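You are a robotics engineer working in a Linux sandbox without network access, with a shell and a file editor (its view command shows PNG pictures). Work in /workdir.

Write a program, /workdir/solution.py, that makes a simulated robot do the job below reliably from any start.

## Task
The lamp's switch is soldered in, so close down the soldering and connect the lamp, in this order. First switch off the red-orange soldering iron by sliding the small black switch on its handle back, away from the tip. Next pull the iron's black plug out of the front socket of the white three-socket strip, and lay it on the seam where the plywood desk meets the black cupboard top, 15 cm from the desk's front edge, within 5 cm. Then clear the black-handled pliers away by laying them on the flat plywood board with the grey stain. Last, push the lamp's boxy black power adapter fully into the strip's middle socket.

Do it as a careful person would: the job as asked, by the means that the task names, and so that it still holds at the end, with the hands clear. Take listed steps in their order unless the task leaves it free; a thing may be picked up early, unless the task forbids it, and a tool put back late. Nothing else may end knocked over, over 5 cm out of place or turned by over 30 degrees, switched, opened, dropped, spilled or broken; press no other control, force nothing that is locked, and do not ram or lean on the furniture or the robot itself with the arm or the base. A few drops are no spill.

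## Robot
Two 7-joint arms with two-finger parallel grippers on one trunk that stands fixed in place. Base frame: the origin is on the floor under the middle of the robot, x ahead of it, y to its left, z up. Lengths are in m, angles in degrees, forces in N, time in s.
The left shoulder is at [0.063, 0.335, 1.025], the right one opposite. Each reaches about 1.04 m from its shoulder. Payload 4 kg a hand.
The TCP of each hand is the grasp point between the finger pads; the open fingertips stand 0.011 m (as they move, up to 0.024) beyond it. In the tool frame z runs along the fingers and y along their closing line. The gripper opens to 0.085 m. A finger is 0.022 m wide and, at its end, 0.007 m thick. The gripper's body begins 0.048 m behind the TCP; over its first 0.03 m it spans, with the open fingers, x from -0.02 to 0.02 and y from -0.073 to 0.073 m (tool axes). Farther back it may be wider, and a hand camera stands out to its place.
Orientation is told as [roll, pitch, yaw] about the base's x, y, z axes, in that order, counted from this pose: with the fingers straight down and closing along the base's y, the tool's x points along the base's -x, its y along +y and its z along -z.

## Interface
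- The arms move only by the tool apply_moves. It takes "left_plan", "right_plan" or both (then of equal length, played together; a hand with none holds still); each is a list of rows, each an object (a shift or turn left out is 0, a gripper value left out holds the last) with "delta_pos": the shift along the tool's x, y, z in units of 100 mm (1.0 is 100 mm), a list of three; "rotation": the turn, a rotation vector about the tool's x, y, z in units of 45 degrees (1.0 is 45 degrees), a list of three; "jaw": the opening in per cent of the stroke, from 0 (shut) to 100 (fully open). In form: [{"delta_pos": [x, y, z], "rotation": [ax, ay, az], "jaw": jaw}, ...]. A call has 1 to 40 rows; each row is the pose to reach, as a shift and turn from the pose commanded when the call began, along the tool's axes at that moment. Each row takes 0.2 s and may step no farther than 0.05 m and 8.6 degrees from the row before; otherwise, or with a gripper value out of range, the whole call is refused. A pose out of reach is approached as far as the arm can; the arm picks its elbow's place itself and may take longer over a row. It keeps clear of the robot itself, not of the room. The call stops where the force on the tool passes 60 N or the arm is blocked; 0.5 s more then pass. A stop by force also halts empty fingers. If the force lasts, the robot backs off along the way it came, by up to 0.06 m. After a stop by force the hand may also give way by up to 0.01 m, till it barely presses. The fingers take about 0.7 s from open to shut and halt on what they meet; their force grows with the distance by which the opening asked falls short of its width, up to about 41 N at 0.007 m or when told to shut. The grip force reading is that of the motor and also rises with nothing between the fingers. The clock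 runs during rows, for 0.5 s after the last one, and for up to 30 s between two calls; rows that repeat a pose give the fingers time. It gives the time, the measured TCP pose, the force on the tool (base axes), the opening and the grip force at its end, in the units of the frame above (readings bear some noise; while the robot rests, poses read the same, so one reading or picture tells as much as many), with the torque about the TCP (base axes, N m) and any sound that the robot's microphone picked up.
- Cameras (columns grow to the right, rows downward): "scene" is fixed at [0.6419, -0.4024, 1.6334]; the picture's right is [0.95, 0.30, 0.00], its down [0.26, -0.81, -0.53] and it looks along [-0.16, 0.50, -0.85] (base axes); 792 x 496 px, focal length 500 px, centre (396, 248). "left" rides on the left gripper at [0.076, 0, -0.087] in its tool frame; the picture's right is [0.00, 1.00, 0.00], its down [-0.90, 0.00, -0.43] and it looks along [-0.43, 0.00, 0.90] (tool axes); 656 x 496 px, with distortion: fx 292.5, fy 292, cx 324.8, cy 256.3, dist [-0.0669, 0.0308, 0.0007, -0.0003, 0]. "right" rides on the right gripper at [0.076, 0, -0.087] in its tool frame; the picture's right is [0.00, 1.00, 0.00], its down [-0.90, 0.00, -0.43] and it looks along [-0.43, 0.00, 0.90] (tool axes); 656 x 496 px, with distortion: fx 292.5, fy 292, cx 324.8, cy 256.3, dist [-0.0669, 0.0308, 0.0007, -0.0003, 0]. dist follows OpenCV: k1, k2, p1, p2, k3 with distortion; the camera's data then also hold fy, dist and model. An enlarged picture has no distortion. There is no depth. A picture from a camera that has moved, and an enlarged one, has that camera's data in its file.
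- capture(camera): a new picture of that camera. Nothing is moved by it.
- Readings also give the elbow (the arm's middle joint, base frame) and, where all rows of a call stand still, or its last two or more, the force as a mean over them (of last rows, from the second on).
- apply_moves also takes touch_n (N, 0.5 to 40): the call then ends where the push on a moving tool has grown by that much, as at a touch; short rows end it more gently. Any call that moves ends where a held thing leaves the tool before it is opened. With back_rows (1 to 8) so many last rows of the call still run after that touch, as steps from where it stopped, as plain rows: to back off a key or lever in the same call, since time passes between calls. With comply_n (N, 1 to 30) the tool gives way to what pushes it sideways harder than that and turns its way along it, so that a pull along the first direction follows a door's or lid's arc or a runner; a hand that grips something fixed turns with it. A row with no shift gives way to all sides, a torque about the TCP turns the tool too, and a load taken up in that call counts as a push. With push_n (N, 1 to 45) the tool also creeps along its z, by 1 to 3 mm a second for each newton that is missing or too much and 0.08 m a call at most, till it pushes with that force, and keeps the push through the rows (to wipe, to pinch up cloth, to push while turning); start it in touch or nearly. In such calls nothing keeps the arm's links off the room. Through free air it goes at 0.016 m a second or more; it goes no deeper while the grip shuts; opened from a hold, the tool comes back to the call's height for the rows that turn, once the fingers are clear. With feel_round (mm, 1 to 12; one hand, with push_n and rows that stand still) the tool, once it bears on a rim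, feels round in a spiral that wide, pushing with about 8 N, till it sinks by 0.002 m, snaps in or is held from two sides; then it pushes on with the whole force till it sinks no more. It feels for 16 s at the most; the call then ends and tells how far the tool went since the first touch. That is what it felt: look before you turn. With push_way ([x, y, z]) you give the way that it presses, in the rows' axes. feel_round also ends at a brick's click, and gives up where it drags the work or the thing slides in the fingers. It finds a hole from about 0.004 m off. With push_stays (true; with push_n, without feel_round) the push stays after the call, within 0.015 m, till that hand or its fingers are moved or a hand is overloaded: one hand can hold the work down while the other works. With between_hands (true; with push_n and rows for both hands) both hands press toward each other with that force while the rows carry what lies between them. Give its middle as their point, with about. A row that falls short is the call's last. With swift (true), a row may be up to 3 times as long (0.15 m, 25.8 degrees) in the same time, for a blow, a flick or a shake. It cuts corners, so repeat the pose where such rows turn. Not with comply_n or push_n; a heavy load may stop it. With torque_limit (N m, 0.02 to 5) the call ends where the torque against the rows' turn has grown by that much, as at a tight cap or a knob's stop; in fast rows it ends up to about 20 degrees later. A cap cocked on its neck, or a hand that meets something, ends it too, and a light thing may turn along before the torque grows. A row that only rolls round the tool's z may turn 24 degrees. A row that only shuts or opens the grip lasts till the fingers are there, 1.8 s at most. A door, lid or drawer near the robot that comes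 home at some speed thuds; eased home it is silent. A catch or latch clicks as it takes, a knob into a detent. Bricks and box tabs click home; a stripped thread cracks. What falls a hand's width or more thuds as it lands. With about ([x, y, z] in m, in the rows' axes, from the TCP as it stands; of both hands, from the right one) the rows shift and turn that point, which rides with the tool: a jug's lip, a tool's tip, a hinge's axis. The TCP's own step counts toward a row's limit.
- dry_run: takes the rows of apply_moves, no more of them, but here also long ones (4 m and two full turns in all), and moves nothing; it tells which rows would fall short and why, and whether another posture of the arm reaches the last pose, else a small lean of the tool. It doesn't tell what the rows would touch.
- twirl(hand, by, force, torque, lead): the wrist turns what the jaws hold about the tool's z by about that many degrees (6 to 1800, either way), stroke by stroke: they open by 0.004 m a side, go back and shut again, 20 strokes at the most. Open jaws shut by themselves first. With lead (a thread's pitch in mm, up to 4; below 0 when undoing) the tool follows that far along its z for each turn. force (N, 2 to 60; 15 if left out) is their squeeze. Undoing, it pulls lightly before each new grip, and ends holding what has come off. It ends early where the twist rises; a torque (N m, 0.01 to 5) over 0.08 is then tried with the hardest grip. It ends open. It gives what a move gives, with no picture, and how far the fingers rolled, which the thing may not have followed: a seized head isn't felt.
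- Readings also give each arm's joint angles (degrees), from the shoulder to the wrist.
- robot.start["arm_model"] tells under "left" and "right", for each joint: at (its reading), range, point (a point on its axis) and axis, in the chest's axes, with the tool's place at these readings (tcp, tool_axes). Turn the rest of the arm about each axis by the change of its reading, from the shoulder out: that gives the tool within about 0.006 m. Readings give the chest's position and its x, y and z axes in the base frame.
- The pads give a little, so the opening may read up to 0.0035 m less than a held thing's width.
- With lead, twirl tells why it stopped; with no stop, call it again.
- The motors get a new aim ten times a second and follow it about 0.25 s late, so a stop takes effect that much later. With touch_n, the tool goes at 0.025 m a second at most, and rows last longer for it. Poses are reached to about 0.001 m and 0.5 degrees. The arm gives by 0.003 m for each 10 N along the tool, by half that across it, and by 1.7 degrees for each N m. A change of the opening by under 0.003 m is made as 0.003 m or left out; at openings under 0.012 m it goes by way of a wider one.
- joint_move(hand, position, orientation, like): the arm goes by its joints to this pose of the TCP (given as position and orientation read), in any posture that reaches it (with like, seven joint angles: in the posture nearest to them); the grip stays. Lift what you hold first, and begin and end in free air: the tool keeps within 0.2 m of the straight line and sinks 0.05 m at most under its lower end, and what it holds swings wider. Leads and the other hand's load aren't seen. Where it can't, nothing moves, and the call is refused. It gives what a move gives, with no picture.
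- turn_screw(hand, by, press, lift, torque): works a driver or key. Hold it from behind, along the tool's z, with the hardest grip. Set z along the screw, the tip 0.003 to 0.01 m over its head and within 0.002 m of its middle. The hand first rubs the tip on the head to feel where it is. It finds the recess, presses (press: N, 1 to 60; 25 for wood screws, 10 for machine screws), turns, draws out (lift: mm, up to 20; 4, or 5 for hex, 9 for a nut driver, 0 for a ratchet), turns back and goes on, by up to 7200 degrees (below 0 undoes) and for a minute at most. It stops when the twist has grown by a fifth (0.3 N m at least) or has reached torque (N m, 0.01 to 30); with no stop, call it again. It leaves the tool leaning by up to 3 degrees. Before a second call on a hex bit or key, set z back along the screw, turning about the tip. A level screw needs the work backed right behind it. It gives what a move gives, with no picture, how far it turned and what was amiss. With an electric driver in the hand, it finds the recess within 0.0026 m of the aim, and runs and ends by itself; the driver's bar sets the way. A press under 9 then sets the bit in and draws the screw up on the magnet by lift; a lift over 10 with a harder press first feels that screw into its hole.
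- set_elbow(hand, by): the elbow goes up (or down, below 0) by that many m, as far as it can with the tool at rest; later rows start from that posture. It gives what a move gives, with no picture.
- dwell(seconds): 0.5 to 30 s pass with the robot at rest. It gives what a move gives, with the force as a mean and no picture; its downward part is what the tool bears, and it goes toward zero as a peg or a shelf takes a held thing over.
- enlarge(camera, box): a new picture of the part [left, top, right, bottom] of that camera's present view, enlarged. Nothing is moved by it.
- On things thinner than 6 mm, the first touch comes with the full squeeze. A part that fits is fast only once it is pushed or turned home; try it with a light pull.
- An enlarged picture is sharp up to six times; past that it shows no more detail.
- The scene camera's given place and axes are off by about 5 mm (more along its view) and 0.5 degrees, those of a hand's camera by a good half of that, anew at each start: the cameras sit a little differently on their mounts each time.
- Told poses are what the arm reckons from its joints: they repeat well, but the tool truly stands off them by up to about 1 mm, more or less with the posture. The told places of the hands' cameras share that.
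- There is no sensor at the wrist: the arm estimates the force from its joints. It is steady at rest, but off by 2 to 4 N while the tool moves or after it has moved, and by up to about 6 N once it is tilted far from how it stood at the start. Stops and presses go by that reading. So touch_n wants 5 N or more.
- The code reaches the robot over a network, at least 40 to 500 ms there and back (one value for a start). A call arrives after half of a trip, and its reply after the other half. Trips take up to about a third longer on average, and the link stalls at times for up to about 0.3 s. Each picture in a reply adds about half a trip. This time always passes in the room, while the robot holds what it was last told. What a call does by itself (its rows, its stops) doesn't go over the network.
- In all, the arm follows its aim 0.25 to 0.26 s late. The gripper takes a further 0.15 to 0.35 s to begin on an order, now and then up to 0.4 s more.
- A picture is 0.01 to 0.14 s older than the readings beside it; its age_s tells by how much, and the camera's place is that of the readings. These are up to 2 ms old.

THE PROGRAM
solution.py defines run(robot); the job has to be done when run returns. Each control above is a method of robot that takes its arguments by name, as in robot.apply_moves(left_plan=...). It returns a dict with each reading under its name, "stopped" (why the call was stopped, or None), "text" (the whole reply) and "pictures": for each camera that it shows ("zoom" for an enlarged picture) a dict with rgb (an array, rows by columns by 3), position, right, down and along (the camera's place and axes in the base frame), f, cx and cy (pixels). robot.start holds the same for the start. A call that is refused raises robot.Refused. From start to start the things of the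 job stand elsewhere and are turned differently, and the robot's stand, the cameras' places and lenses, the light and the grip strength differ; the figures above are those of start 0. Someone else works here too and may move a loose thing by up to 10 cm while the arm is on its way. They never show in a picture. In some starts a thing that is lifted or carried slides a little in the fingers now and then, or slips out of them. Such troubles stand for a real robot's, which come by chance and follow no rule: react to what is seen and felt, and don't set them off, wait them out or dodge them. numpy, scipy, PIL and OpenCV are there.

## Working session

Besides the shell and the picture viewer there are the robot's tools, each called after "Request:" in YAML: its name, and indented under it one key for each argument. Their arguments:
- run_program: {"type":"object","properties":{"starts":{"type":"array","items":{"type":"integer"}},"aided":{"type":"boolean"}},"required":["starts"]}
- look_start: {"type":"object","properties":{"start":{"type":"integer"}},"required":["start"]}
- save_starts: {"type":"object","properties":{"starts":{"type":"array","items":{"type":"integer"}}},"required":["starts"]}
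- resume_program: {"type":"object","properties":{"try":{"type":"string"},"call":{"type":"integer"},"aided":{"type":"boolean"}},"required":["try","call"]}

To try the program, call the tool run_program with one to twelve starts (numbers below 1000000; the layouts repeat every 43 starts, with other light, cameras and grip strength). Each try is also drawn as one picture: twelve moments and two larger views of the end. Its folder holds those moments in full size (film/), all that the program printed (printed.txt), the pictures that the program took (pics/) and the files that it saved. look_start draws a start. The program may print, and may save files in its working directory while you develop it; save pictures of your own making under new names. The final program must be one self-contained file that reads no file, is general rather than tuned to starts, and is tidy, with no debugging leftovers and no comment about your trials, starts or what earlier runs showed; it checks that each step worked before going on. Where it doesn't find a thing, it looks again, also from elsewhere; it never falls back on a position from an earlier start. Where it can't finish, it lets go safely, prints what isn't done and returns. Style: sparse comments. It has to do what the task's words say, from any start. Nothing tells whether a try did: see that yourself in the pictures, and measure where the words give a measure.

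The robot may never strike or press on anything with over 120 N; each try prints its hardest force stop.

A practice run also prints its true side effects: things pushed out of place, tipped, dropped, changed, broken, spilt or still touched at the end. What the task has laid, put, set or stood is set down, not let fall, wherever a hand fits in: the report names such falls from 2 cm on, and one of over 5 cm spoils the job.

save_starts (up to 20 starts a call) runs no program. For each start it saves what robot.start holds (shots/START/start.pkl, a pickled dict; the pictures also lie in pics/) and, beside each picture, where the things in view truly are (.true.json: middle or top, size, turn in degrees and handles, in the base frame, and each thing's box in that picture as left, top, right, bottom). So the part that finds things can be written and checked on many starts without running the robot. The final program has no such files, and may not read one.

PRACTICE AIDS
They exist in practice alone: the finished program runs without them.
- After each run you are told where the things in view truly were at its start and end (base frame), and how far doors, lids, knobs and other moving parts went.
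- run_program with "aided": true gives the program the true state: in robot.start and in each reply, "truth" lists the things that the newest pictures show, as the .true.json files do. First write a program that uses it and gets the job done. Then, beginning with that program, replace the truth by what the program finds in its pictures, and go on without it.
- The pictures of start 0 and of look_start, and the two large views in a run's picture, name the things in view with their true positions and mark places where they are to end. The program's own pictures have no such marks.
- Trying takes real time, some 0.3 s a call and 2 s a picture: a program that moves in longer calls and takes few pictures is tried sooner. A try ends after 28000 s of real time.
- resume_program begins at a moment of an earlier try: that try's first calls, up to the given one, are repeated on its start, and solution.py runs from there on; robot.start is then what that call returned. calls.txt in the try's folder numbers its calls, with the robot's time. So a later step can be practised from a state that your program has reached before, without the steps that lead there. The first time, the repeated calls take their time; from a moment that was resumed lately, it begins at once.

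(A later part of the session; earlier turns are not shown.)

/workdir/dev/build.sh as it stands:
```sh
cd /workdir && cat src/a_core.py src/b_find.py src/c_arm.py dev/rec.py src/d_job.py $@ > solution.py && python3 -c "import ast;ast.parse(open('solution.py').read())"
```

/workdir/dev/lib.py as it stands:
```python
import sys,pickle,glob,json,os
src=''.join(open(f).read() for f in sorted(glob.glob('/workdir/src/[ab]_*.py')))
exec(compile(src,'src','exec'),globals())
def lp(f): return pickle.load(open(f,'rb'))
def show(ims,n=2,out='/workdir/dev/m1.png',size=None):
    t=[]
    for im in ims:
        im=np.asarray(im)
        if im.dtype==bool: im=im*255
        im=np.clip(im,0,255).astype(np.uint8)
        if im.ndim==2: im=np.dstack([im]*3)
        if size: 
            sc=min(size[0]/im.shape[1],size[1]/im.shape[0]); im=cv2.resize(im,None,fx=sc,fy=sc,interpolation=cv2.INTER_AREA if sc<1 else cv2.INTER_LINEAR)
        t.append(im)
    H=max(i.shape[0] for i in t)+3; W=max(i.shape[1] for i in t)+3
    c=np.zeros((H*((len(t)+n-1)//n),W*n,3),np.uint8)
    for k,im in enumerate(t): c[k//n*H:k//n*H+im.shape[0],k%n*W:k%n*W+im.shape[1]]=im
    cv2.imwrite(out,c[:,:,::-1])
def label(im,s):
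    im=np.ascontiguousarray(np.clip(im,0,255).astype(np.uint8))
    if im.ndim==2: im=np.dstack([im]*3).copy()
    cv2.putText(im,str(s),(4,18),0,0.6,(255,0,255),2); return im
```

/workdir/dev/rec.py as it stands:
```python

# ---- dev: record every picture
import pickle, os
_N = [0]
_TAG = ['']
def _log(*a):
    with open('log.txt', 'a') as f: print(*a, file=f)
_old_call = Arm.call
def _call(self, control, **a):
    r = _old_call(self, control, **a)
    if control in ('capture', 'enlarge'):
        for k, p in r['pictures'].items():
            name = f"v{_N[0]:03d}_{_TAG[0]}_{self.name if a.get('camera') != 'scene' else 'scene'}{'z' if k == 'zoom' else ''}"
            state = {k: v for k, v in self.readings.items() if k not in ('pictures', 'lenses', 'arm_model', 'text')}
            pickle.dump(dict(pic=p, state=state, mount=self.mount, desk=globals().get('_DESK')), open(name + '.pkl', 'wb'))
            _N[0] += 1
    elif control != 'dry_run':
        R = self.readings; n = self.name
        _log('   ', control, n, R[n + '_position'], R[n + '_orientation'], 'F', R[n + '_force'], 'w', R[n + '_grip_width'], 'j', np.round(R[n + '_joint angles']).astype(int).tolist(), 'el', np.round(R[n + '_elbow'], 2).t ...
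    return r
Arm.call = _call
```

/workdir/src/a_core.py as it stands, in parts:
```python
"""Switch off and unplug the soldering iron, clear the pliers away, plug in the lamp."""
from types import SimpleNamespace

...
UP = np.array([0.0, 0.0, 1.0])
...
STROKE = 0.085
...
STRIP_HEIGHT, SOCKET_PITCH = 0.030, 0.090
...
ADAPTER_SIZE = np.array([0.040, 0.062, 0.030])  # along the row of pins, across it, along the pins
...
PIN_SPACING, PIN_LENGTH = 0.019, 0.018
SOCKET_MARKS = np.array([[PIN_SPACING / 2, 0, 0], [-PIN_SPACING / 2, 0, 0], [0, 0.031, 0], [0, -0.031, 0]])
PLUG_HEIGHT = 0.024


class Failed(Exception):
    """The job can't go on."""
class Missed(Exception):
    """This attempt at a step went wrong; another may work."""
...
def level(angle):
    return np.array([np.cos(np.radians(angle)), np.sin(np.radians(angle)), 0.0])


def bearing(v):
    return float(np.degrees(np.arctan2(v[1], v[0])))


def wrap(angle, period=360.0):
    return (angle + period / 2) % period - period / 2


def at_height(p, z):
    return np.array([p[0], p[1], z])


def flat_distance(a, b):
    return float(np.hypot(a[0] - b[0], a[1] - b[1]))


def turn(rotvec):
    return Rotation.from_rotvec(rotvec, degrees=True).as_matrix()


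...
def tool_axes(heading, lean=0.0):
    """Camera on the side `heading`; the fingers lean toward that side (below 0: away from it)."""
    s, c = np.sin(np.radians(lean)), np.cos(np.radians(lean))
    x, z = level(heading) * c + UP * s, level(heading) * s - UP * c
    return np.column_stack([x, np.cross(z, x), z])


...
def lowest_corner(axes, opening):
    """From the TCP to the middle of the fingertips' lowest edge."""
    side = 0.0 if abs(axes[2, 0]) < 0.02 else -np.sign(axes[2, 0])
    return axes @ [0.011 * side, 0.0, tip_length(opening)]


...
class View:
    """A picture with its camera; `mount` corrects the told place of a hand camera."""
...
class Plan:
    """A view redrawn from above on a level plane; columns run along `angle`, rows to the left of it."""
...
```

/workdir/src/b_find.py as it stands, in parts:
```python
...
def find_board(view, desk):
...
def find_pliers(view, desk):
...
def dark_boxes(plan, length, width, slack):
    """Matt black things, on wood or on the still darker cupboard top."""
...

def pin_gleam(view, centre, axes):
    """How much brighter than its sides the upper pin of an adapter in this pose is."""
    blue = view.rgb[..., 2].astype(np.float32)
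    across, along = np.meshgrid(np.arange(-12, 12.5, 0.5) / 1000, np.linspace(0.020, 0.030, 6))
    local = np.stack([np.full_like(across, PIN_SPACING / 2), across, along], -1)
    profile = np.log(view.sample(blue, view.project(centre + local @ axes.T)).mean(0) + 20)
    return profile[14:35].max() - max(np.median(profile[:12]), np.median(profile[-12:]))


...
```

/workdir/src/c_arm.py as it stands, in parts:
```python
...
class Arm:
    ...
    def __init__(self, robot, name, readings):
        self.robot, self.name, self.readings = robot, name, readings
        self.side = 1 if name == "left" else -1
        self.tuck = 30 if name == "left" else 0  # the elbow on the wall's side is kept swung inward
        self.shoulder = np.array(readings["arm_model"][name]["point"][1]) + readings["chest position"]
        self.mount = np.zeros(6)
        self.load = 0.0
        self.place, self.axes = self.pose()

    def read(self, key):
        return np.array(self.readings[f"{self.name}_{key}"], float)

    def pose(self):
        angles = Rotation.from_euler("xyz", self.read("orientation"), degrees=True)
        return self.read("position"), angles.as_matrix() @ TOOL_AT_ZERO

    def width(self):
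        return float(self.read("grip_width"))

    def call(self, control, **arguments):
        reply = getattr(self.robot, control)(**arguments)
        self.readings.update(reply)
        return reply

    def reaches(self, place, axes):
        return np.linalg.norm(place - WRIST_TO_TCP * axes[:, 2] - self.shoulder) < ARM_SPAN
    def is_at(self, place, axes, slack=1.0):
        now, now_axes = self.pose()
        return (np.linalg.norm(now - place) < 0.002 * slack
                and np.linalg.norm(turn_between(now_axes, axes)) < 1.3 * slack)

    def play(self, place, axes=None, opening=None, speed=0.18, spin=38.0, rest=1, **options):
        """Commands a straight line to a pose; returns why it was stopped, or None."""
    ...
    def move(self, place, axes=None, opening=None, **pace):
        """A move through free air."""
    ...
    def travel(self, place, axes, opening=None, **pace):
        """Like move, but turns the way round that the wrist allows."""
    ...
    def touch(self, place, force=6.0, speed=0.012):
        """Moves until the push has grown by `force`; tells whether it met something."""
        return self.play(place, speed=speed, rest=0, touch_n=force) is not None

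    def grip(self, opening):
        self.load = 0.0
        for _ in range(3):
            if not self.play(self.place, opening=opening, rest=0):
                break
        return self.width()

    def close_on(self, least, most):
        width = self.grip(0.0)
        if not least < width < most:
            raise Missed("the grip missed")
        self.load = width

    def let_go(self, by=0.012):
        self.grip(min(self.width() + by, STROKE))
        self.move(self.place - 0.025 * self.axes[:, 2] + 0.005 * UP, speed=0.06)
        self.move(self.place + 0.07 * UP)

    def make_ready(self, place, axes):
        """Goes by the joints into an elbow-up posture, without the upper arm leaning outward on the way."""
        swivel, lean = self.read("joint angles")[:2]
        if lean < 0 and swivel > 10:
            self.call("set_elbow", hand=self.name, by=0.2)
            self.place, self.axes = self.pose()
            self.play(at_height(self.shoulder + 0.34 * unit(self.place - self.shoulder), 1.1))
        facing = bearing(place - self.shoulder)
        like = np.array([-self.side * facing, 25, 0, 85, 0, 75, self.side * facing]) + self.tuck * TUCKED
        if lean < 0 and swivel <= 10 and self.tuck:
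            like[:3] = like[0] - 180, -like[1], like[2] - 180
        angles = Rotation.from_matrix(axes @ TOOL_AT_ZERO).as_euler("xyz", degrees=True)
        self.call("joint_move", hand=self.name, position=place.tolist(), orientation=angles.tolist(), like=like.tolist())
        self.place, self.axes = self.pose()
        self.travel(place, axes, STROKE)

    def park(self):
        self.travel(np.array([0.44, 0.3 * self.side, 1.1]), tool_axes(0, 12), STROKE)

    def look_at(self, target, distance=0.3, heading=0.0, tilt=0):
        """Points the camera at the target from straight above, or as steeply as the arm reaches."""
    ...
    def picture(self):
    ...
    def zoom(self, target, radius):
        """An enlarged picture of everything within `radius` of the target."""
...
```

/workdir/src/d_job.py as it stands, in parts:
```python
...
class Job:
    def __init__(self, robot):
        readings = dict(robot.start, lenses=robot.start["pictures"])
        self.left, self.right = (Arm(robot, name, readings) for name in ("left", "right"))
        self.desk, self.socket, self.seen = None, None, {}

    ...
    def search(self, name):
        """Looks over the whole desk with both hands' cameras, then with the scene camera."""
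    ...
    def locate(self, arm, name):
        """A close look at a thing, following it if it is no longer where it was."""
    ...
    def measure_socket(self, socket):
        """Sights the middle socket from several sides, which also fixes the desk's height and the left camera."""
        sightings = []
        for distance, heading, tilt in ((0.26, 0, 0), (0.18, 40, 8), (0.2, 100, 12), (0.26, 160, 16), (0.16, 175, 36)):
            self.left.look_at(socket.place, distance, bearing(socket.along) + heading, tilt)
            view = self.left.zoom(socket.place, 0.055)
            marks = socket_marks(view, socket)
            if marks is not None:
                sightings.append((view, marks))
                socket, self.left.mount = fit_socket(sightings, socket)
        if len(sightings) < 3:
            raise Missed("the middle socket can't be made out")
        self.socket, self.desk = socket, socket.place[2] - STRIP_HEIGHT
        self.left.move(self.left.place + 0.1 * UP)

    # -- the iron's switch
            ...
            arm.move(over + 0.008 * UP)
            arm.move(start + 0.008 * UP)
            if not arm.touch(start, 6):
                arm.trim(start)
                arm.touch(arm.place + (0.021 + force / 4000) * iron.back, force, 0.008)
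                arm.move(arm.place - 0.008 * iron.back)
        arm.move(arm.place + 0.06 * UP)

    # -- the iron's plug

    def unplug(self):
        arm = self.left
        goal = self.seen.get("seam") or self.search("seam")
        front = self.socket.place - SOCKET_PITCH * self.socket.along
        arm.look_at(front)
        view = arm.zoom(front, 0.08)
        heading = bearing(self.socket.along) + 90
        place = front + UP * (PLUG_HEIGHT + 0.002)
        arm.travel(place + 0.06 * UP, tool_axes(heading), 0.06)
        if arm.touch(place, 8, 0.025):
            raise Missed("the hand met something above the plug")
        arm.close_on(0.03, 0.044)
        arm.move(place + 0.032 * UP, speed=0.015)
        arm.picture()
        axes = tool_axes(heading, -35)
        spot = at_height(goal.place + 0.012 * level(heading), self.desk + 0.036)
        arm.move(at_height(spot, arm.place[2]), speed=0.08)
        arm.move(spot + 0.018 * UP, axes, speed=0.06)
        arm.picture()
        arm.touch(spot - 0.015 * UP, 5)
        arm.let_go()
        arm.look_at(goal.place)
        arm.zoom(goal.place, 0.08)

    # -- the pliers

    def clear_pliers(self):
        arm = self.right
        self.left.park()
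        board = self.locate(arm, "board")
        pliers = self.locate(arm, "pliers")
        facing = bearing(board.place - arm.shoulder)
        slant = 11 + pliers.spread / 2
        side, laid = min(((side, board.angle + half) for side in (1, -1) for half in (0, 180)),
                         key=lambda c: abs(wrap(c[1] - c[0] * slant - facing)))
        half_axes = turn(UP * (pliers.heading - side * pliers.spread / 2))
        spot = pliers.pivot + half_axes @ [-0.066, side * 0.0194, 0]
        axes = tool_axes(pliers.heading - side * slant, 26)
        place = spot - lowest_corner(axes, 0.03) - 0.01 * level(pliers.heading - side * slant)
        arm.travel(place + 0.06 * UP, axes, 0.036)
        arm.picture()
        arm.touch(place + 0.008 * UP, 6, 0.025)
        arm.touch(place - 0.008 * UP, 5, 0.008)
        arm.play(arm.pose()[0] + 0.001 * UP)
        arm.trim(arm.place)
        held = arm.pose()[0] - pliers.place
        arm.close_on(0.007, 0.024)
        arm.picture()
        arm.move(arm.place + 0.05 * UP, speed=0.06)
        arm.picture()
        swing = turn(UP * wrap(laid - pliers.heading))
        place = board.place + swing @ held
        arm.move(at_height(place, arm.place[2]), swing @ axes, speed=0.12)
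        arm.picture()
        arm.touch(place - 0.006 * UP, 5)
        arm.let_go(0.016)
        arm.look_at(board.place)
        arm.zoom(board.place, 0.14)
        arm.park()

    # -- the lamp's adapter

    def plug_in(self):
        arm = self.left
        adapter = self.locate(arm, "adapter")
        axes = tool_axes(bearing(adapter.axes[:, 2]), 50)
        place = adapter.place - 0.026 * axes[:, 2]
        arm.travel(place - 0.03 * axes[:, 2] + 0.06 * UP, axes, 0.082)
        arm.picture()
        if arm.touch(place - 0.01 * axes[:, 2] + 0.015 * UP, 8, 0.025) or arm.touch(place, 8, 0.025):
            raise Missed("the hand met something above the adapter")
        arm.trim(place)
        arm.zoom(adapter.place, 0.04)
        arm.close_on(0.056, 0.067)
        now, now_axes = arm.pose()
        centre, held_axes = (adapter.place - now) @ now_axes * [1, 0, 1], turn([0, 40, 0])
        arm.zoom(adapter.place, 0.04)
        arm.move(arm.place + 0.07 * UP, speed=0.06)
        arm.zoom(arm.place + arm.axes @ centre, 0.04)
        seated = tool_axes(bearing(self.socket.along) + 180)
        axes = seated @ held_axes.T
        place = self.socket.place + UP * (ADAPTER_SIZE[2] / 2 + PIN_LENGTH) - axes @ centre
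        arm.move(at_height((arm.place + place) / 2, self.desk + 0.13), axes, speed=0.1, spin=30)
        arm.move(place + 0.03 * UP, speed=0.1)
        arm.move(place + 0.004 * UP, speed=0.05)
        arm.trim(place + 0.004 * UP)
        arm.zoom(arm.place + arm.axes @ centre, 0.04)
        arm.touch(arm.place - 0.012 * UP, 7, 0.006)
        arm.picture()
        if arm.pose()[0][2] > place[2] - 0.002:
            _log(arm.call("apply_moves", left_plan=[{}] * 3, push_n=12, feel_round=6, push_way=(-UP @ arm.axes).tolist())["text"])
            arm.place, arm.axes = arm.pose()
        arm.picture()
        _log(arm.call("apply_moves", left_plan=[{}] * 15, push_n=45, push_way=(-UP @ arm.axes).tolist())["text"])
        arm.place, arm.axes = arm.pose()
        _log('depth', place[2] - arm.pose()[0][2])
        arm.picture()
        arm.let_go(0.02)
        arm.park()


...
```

View /workdir/dev/m1.png

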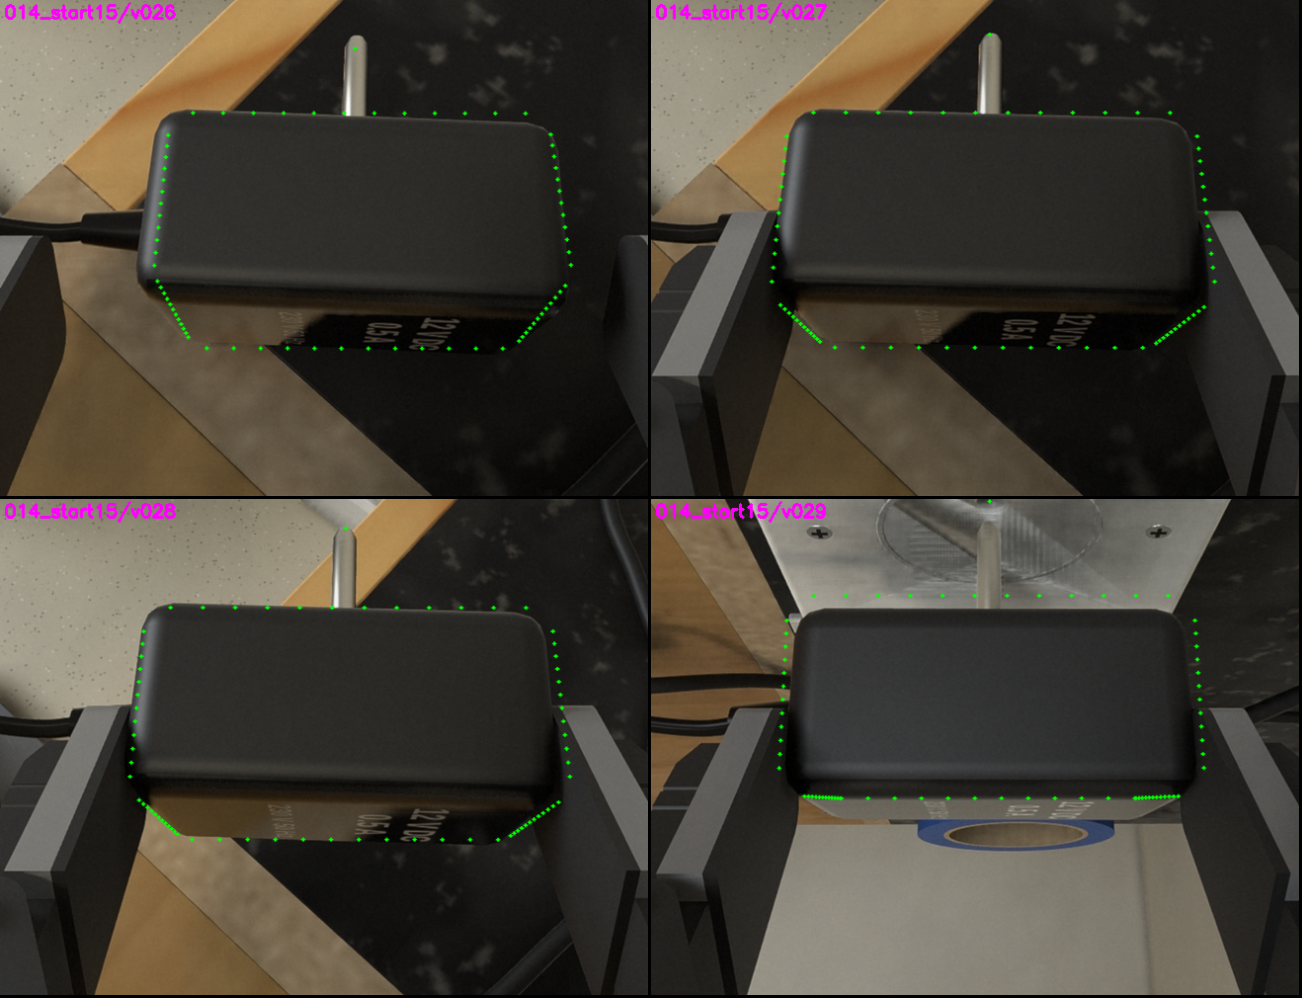

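```bash
cd /workdir && python3 - <<'E'
exec(open('dev/lib.py').read())
fs=sorted(glob.glob('runs/014_start15/v*pliers*.pkl'))[1:]
show([label(lp(f)['pic']['rgb'],os.path.basename(f)[:4]) for f in fs],3,size=(500,380))
for f in fs: print(f[-30:],[(o['name'],o['centre'],o.get('yaw'),o.get('tilt'),o.get('foot_top_z'),o.get('now')) for o in lp(f)['state']['truth'] if 'pliers' in o['name']])
E
```

```text
5/v018_clear_pliers_rightz.pkl [('flat-nose pliers', [0.524, -0.249, 0.756], -90.0, 0, [0.75, 0.761], None), ('pliers handle', [0.518, -0.31, 0.755], None, None, None, 41.0)]
15/v019_clear_pliers_right.pkl [('flat-nose pliers', [0.524, -0.249, 0.756], -90.0, 0, [0.75, 0.761], None), ('pliers handle', [0.518, -0.31, 0.755], None, None, None, 41.0)]
15/v020_clear_pliers_right.pkl [('flat-nose pliers', [0.523, -0.249, 0.756], -89.0, 0, [0.75, 0.761], None), ('pliers handle', [0.518, -0.31, 0.755], None, None, None, 40.5)]
15/v021_clear_pliers_right.pkl [('flat-nose pliers', [0.523, -0.25, 0.805], -89.0, 0, [0.799, 0.811], None), ('pliers handle', [0.518, -0.31, 0.805], None, None, None, 40.5)]
15/v022_clear_pliers_right.pkl [('flat-nose pliers', [0.655, 0.065, 0.805], -8.0, 0, [0.799, 0.811], None), ('pliers handle', [0.714, 0.051, 0.805], None, None, None, 40.5)]
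5/v023_clear_pliers_rightz.pkl [('flat-nose pliers', [0.655, 0.066, 0.774], -8.0, 0, [0.768, 0.779], None), ('pliers handle', [0.715, 0.051, 0.773], None, None, None, 40.2)]
```

View /workdir/dev/m1.png

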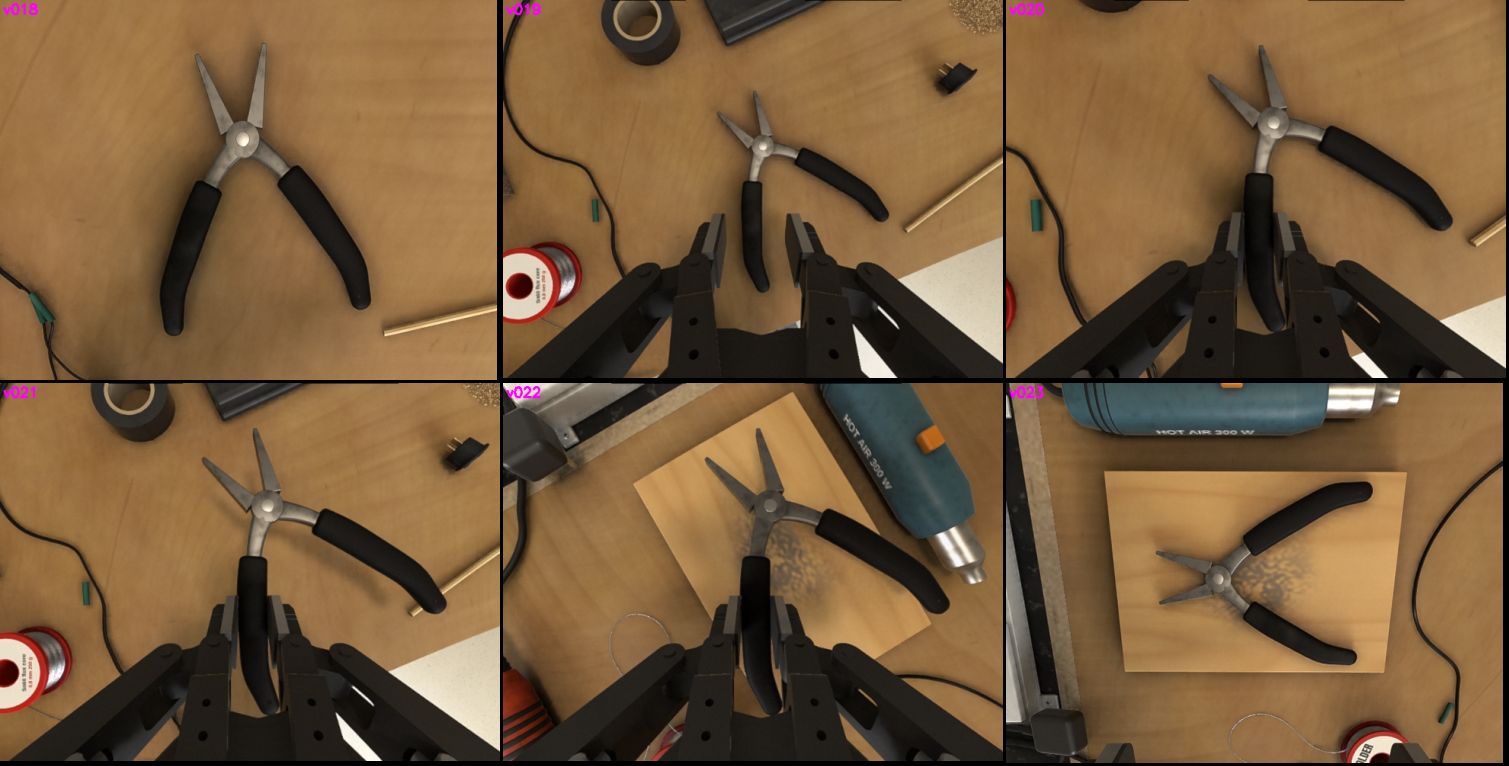

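```bash
cd /workdir && python3 - <<'E'
exec(open('dev/lib.py').read())
for f in sorted(glob.glob('runs/014_start15/v*plug_in*.pkl')): print(f[-24:],[(o['centre'],o.get('yaw'),o.get('tilt'),o.get('foot_top_z')) for o in lp(f)['state']['truth'] if 'adapter' in o['name']])

s=open('src/a_core.py').read()
s=s.replace("PLUG_HEIGHT = 0.024\n","PLUG_SIZE = (0.040, 0.036, 0.024)\n")
open('src/a_core.py','w').write(s)

s=open('src/b_find.py').read()
s=s.replace('''def pin_gleam(''','''def find_plug(view, desk, near):
    plan = Plan(view, at_height(near, desk + 0.042), 0.28, 0.0007)
    for b in dark_boxes(plan, 0.041, 0.033, 0.012):
        if flat_distance(b.middle, near) < 0.13:
            return SimpleNamespace(place=b.middle, angle=b.angle, diagonal=bearing([b.length, b.width]))
    return None


def adapter_stands_in(view, socket):
    plan = Plan(view, socket.place + UP * (ADAPTER_SIZE[2] + 0.004), 0.12, 0.0005)
    return any(flat_distance(b.middle, socket.place) < 0.005 and abs(wrap(b.angle - bearing(socket.along) - 90, 180)) < 8
               for b in dark_boxes(plan, ADAPTER_SIZE[1], ADAPTER_SIZE[0], 0.007))


def pin_gleam(''')
open('src/b_find.py','w').write(s)

s=open('src/c_arm.py').read()
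s=s.replace('''        self.load = 0.0
        self.place, self.axes = self.pose()

    def read''','''        self.load, self.taken_at, self.snapped = 0.0, None, False
        self.place, self.axes = self.pose()

    def read''')
s=s.replace('''        self.readings.update(reply)
        return reply''','''        self.readings.update(reply)
        self.snapped |= "snap" in reply["text"].partition("heard:")[2].partition("\\n")[0]
        return reply''')
s=s.replace('''    def grip(self, opening):''','''    def strain(self, step, most, done):
        """Pulls or pushes up or down in small steps, giving way sideways, until done or at `most` newtons."""
        unloaded = self.read("force")
        for _ in range(18):
            force = self.read("force") - unloaded
            if done() or abs(force[2]) > most:
                break
            if self.play(self.place + step * UP + 0.0002 * force * [1, 1, 0]):
                break
        return done()

    def grip(self, opening):''')
s=s.replace('''        self.load = width

''','''        self.load, self.taken_at = width, (self.place, self.axes)

''')
s=s.replace('''    def make_ready(''','''    def withdraw(self):
        """Puts back what the hand still holds and takes the hand out of the way."""
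        if self.load:
            place, axes = self.taken_at
            if flat_distance(place, self.place) > 0.01:
                self.play(self.place + 0.02 * UP, speed=0.05)
                self.play(at_height(place, max(self.place[2], place[2] + 0.05)), axes, speed=0.1)
            self.touch(place - 0.005 * UP, 6, 0.02)
            self.grip(min(self.width() + 0.016, STROKE))
        self.play(self.place - 0.02 * self.axes[:, 2] + 0.01 * UP, speed=0.05)
        self.play(at_height(self.place, max(self.place[2], min(self.place[2] + 0.1, 1.1))))
        self.place, self.axes = self.pose()
        self.park()

    def make_ready(''')
s=s.replace('''        self.travel(np.array([0.44, 0.3 * self.side, 1.1]), tool_axes(0, 12), STROKE)''','''        place, axes = np.array([0.44, 0.3 * self.side, 1.1]), tool_axes(0, 12)
        if not self.is_at(place, axes, 3):
            self.travel(place, axes, STROKE)''')
open('src/c_arm.py','w').write(s)

s=open('src/d_job.py').read()
s=s[:s.index("    # -- the iron's plug")]+'''    # -- the iron's plug

    def locate_plug(self):
        for _ in range(3):
            expected = self.plug_place
            self.left.look_at(expected, 0.26)
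            plug = find_plug(self.left.zoom(expected, 0.14), self.desk, expected)
            self.plug_place = plug.place if plug else (expected + self.seen["seam"].place) / 2
            if plug and flat_distance(plug.place, expected) < 0.02:
                return plug
        raise Missed("the iron's plug can't be made out")

    def unplug(self):
        arm, goal = self.left, (self.seen.get("seam") or self.search("seam")).place
        plug = self.locate_plug()
        if flat_distance(plug.place, goal) < 0.035:
            return
        front = self.socket.place - SOCKET_PITCH * self.socket.along
        if flat_distance(plug.place, front) < 0.005:
            plug = SimpleNamespace(place=front, angle=bearing(self.socket.along) + 90, diagonal=bearing(PLUG_SIZE))
        # A grip on two corners lets the hand lean outward; upright, the stretched arm is too weak for the pull.
        heading = min((plug.angle + side * plug.diagonal + quarter for side in (1, -1) for quarter in (90, -90)),
                      key=lambda h: abs(wrap(h - bearing(plug.place - arm.shoulder) - 40)))
        axes = tool_axes(heading, 35)
        over = at_height(plug.place, front[2]) - 0.006 * level(heading) - lowest_corner(axes, 0.053)
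        arm.travel(over + 0.06 * UP, axes, 0.07)
        arm.touch(over + 0.002 * UP, 7, 0.025)
        if plug.place is not front:
            arm.touch(over - (STRIP_HEIGHT - 0.002) * UP, 7, 0.02)
            arm.play(arm.place + 0.004 * UP)
        arm.close_on(0.022, 0.06)
        start = arm.pose()[0]
        if not arm.strain(0.003, 42, lambda: arm.pose()[0][2] > start[2] + 0.012):
            raise Missed("the plug didn't come out")
        arm.move(at_height(start, max(start[2], over[2]) + 0.025), speed=0.04)
        self.plug_place = at_height((plug.place + goal) / 2, plug.place[2])
        arm.move(at_height(goal + start - plug.place - 0.008 * self.socket.along, arm.place[2]), speed=0.08)
        arm.picture()
        arm.touch(at_height(arm.place, over[2] - STRIP_HEIGHT - 0.003), 5, 0.015)
        arm.let_go()
        self.plug_place = at_height(goal, plug.place[2])
        if flat_distance(self.locate_plug().place, goal) > 0.035:
            raise Missed("the plug doesn't lie on the seam")

    # -- the pliers

    def pliers_on(self, board):
        self.right.look_at(board.place)
        view = self.right.zoom(board.place, 0.16)
        board, pliers = find_board(view, self.desk) or board, find_pliers(view, board.place[2])
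        return pliers and np.all(abs((pliers.place - board.place) @ turn(UP * board.angle))[:2] < [0.035, 0.025])

    def clear_pliers(self):
        arm = self.right
        self.left.park()
        board = self.locate(arm, "board")
        pliers = self.locate(arm, "pliers")
        facing = bearing(board.place - arm.shoulder)
        slant = 11 + pliers.spread / 2
        side, laid = min(((side, board.angle + half) for side in (1, -1) for half in (0, 180)),
                         key=lambda c: abs(wrap(c[1] - c[0] * slant - facing)))
        half_axes = turn(UP * (pliers.heading - side * pliers.spread / 2))
        spot = pliers.pivot + half_axes @ [-0.066, side * 0.0194, 0]
        axes = tool_axes(pliers.heading - side * slant, 26)
        place = spot - lowest_corner(axes, 0.03) - 0.01 * level(pliers.heading - side * slant)
        arm.travel(place + 0.06 * UP, axes, 0.036)
        arm.picture()
        arm.touch(place + 0.008 * UP, 6, 0.025)
        arm.touch(place - 0.008 * UP, 5, 0.008)
        arm.play(arm.place + 0.001 * UP)
        held = arm.pose()[0] - pliers.place
        arm.close_on(0.012, 0.024)
        arm.move(arm.place + 0.04 * UP, speed=0.06)
        arm.picture()
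        swing = turn(UP * wrap(laid - pliers.heading))
        place = board.place + swing @ held
        arm.move(at_height(place, arm.place[2]), swing @ axes, speed=0.12)
        arm.picture()
        arm.touch(place - 0.006 * UP, 5)
        arm.let_go(0.016)
        if not self.pliers_on(board):
            raise Missed("the pliers don't lie on the board")
        arm.park()

    # -- the lamp's adapter

    def plug_in(self):
        if not self.adapter_is_started():
            self.start_adapter()
            if not self.adapter_is_started():
                raise Missed("the adapter doesn't stand in the socket")
        self.press_adapter()

    def adapter_is_started(self):
        self.left.look_at(self.socket.place, 0.26)
        return adapter_stands_in(self.left.zoom(self.socket.place, 0.07), self.socket)

    def start_adapter(self):
        arm = self.left
        adapter = self.locate(arm, "adapter")
        axes = tool_axes(bearing(adapter.axes[:, 2]), 50)
        place = adapter.place - 0.026 * axes[:, 2]
        arm.travel(place - 0.03 * axes[:, 2] + 0.06 * UP, axes, 0.082)
        arm.picture()
        if arm.touch(place - 0.01 * axes[:, 2] + 0.015 * UP, 8, 0.025) or arm.touch(place, 8, 0.025):
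            raise Missed("the hand met something above the adapter")
        arm.close_on(0.056, 0.067)
        now, now_axes = arm.pose()
        centre, held_axes = (adapter.place - now) @ now_axes * [1, 0, 1], turn([0, 40, 0])
        arm.zoom(adapter.place, 0.04)
        arm.move(arm.place + 0.045 * UP, speed=0.06)
        axes = tool_axes(bearing(self.socket.along) + 180) @ held_axes.T
        place = self.socket.place + UP * (ADAPTER_SIZE[2] / 2 + PIN_LENGTH) - axes @ centre
        arm.move(at_height((arm.place + place) / 2, place[2] + 0.015), axes, speed=0.1, spin=30)
        arm.zoom(arm.place + arm.axes @ centre, 0.04)
        arm.move(place + 0.015 * UP, speed=0.1)
        arm.zoom(arm.place + arm.axes @ centre, 0.04)
        arm.move(place + 0.008 * UP, speed=0.05)
        arm.zoom(arm.place + arm.axes @ centre, 0.04)
        arm.touch(place - 0.012 * UP, 7, 0.006)
        arm.zoom(arm.place + arm.axes @ centre, 0.04)
        _log('touch depth', place[2] - arm.pose()[0][2])
        arm.call("apply_moves", left_plan=[{}] * 3, push_n=15, feel_round=7, push_way=(-UP @ arm.axes).tolist())
        arm.place, arm.axes = arm.pose()
        arm.zoom(arm.place + arm.axes @ centre, 0.04)
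        _log('feel depth', place[2] - arm.pose()[0][2])
        if arm.place[2] > place[2] - 0.004:
            raise Missed("the pins didn't find their holes")
        arm.let_go(0.02)

    def press_adapter(self):
        arm, axes = self.left, tool_axes(bearing(self.socket.place - self.left.shoulder), 25)
        home = self.socket.place + UP * ADAPTER_SIZE[2] - lowest_corner(axes, 0.0)
        arm.travel(home + 0.04 * UP, axes, 0.0)
        arm.snapped = False
        arm.touch(home - 0.004 * UP, 6, 0.015)
        arm.strain(-0.0025, 48, lambda: arm.snapped)
        gap = arm.pose()[0][2] - home[2]
        _log('gap', gap, arm.snapped)
        arm.move(home + 0.04 * UP, speed=0.06)
        if abs(gap) > (0.004 if arm.snapped else 0.002):
            raise Missed("the adapter isn't fully in")
        if not self.adapter_is_started():
            raise Missed("the adapter doesn't stand in the socket")

    def attempt(self, step):
        for _ in range(4):
            try:
                return step()
            except (Missed, self.left.robot.Refused) as error:
                reason = str(error)
                _log('MISSED', reason)
                for arm in (self.right, self.left):
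                    with suppress(Missed, arm.robot.Refused):
                        arm.withdraw()
        raise Failed(reason)


def run(robot):
    job = Job(robot)
    steps = [(job.survey, "finding the things on the desk"),
             (job.switch_off, "switching off the soldering iron"),
             (job.unplug, "pulling its plug and laying it on the seam"),
             (job.clear_pliers, "laying the pliers on the board"),
             (job.plug_in, "plugging the lamp's adapter into the middle socket")]
    for number, (step, _) in enumerate(steps):
        _TAG[0] = step.__name__
        _log('==', step.__name__)
        try:
            job.attempt(step)
        except Failed as error:
            print(f"Stopped, as {error}. Not done: " + "; ".join(words for _, words in steps[number:]) + ".")
            return
    job.left.park()
'''
s=s.replace("self.desk, self.socket, self.seen = None, None, {}","self.desk, self.socket, self.plug_place, self.seen = None, None, None, {}")
s=s.replace("        self.left.move(self.left.place + 0.1 * UP)\n","        self.plug_place = socket.place - SOCKET_PITCH * socket.along + UP * PLUG_SIZE[2]\n        self.left.move(self.left.place + 0.1 * UP)\n")
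open('src/d_job.py','w').write(s)
s=open('src/a_core.py').read()
s=s.replace("from types import","from contextlib import suppress\nfrom types import")
open('src/a_core.py','w').write(s)
s=open('dev/rec.py').read()
s=s.replace("            _N[0] += 1\n","            _log('    PIC', name, [(o['name'][-7:], o['centre'], o.get('yaw'), o.get('tilt')) for o in r.get('truth', []) if o['name'] in ('soldering iron', 'soldering iron plug', 'flat-nose pliers', 'plywood offcut', 'lamp power adapter')])\n            _N[0] += 1\n")
open('dev/rec.py','w').write(s)
E
sh dev/build.sh
python3 - <<'E'
exec(open('dev/lib.py').read())
for f in ['runs/014_start15/v013_unplug_leftz.pkl','runs/014_start15/v016_unplug_leftz.pkl']+glob.glob('runs/017*/v006*.pkl'):
    d=lp(f); T=[o for o in d['state']['truth'] if o['name']=='soldering iron plug'][0]
    print(find_plug(View(d['pic'],d['mount']),0.75,np.array(T['centre'])+[0.02,0.01,0]),T['centre'])
E
```

```text
5/v024_plug_in_leftz.pkl [([0.466, 0.275, 0.77], -58.0, 90, [0.75, 0.79])]
15/v025_plug_in_left.pkl [([0.466, 0.275, 0.77], -58.0, 90, [0.75, 0.79])]
5/v026_plug_in_leftz.pkl [([0.466, 0.275, 0.77], -58.0, 90, [0.75, 0.79])]
5/v027_plug_in_leftz.pkl [([0.464, 0.274, 0.77], -66.0, 90, [0.75, 0.79])]
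5/v028_plug_in_leftz.pkl [([0.464, 0.274, 0.84], -62.0, 90, [0.82, 0.86])]
5/v029_plug_in_leftz.pkl [([0.7, 0.31, 0.805], 0.0, 6, [0.78, 0.831])]
15/v030_plug_in_left.pkl [([0.7, 0.31, 0.805], 0.0, 5, [0.779, 0.831])]
15/v031_plug_in_left.pkl [([0.696, 0.31, 0.792], 0.0, 2, [0.767, 0.817])]
15/v032_plug_in_left.pkl [([0.696, 0.31, 0.786], 0.0, 0, [0.762, 0.81])]
namespace(place=array([0.60575   , 0.30984999, 0.792     ]), angle=90.0, diagonal=39.70991879462873) [0.605, 0.31, 0.783]
namespace(place=array([0.55264189, 0.23726123, 0.792     ]), angle=-87.79740554798288, diagonal=39.33279773102102) [0.555, 0.235, 0.771]
namespace(place=array([0.58055001, 0.22165002, 0.792     ]), angle=44.99999999999995, diagonal=38.10387720448735) [0.64, 0.191, 0.771]
namespace(place=array([0.6397, 0.2878, 0.792 ]), angle=90.0, diagonal=42.79740183823427) [0.64, 0.289, 0.771]
```

```bash
cd /workdir && python3 - <<'E'
s=open('src/b_find.py').read()
old=s[s.index("    for b in dark_boxes(plan, 0.041, 0.033, 0.012):"):s.index("def adapter_stands_in")]
new='''    for b in sorted(dark_boxes(plan, 0.041, 0.033, 0.012), key=lambda b: flat_distance(b.middle, near) // 0.03):
        if b.length < 0.05 and flat_distance(b.middle, near) < 0.13:
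            return SimpleNamespace(place=b.middle, angle=b.angle, diagonal=bearing([b.length, b.width]))
    return None


'''
open('src/b_find.py','w').write(s.replace(old,new))
E
sh dev/build.sh
cat > dev/sm.py <<'E'
# summary of runs: misses, stops, things moved between pictures
import sys,re,glob,ast,numpy as np
for d in sys.argv[1:]:
    L=open(d+'/log.txt').read().split('\n'); last={}; out=[]; step=''
    for i,l in enumerate(L):
        if l.startswith('=='): step=l[3:]
        elif l.startswith(('MISSED','gap','touch depth','feel depth','NOTE')): out.append(re.sub(r'(\d\.\d{4})\d+',r'\1',l)+f'@{i}')
        elif 'limit' in l or 'blocked' in l or 'left the tool' in l or 'short' in l or 'thud' in l: out.append(f'STOP@{i}({step}): '+l.split('] ')[-1][:90])
        elif 'PIC' in l:
            for n,c,y,t in ast.literal_eval(l[l.index('['):]):
                own={'on plug':'unplug',' pliers':'clear_pliers','adapter':'plug_in'}.get(n)
                if n in last and np.linalg.norm(np.subtract(c,last[n]))>0.012 and (own!=step or not last.get(n+'!')) and c[2]<0.78 and not (own==step and last[n][2]>0.78):
                    out.append(f'MOVED@{i}({step}) {n} {last[n]}->{c} y{y} t{t}')
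                last[n]=c
    print(d[5:],' | '.join(out), open(d+'/printed.txt').read()[-300:] if glob.glob(d+'/printed.txt') else '')
E
```

```text
(no output)
```

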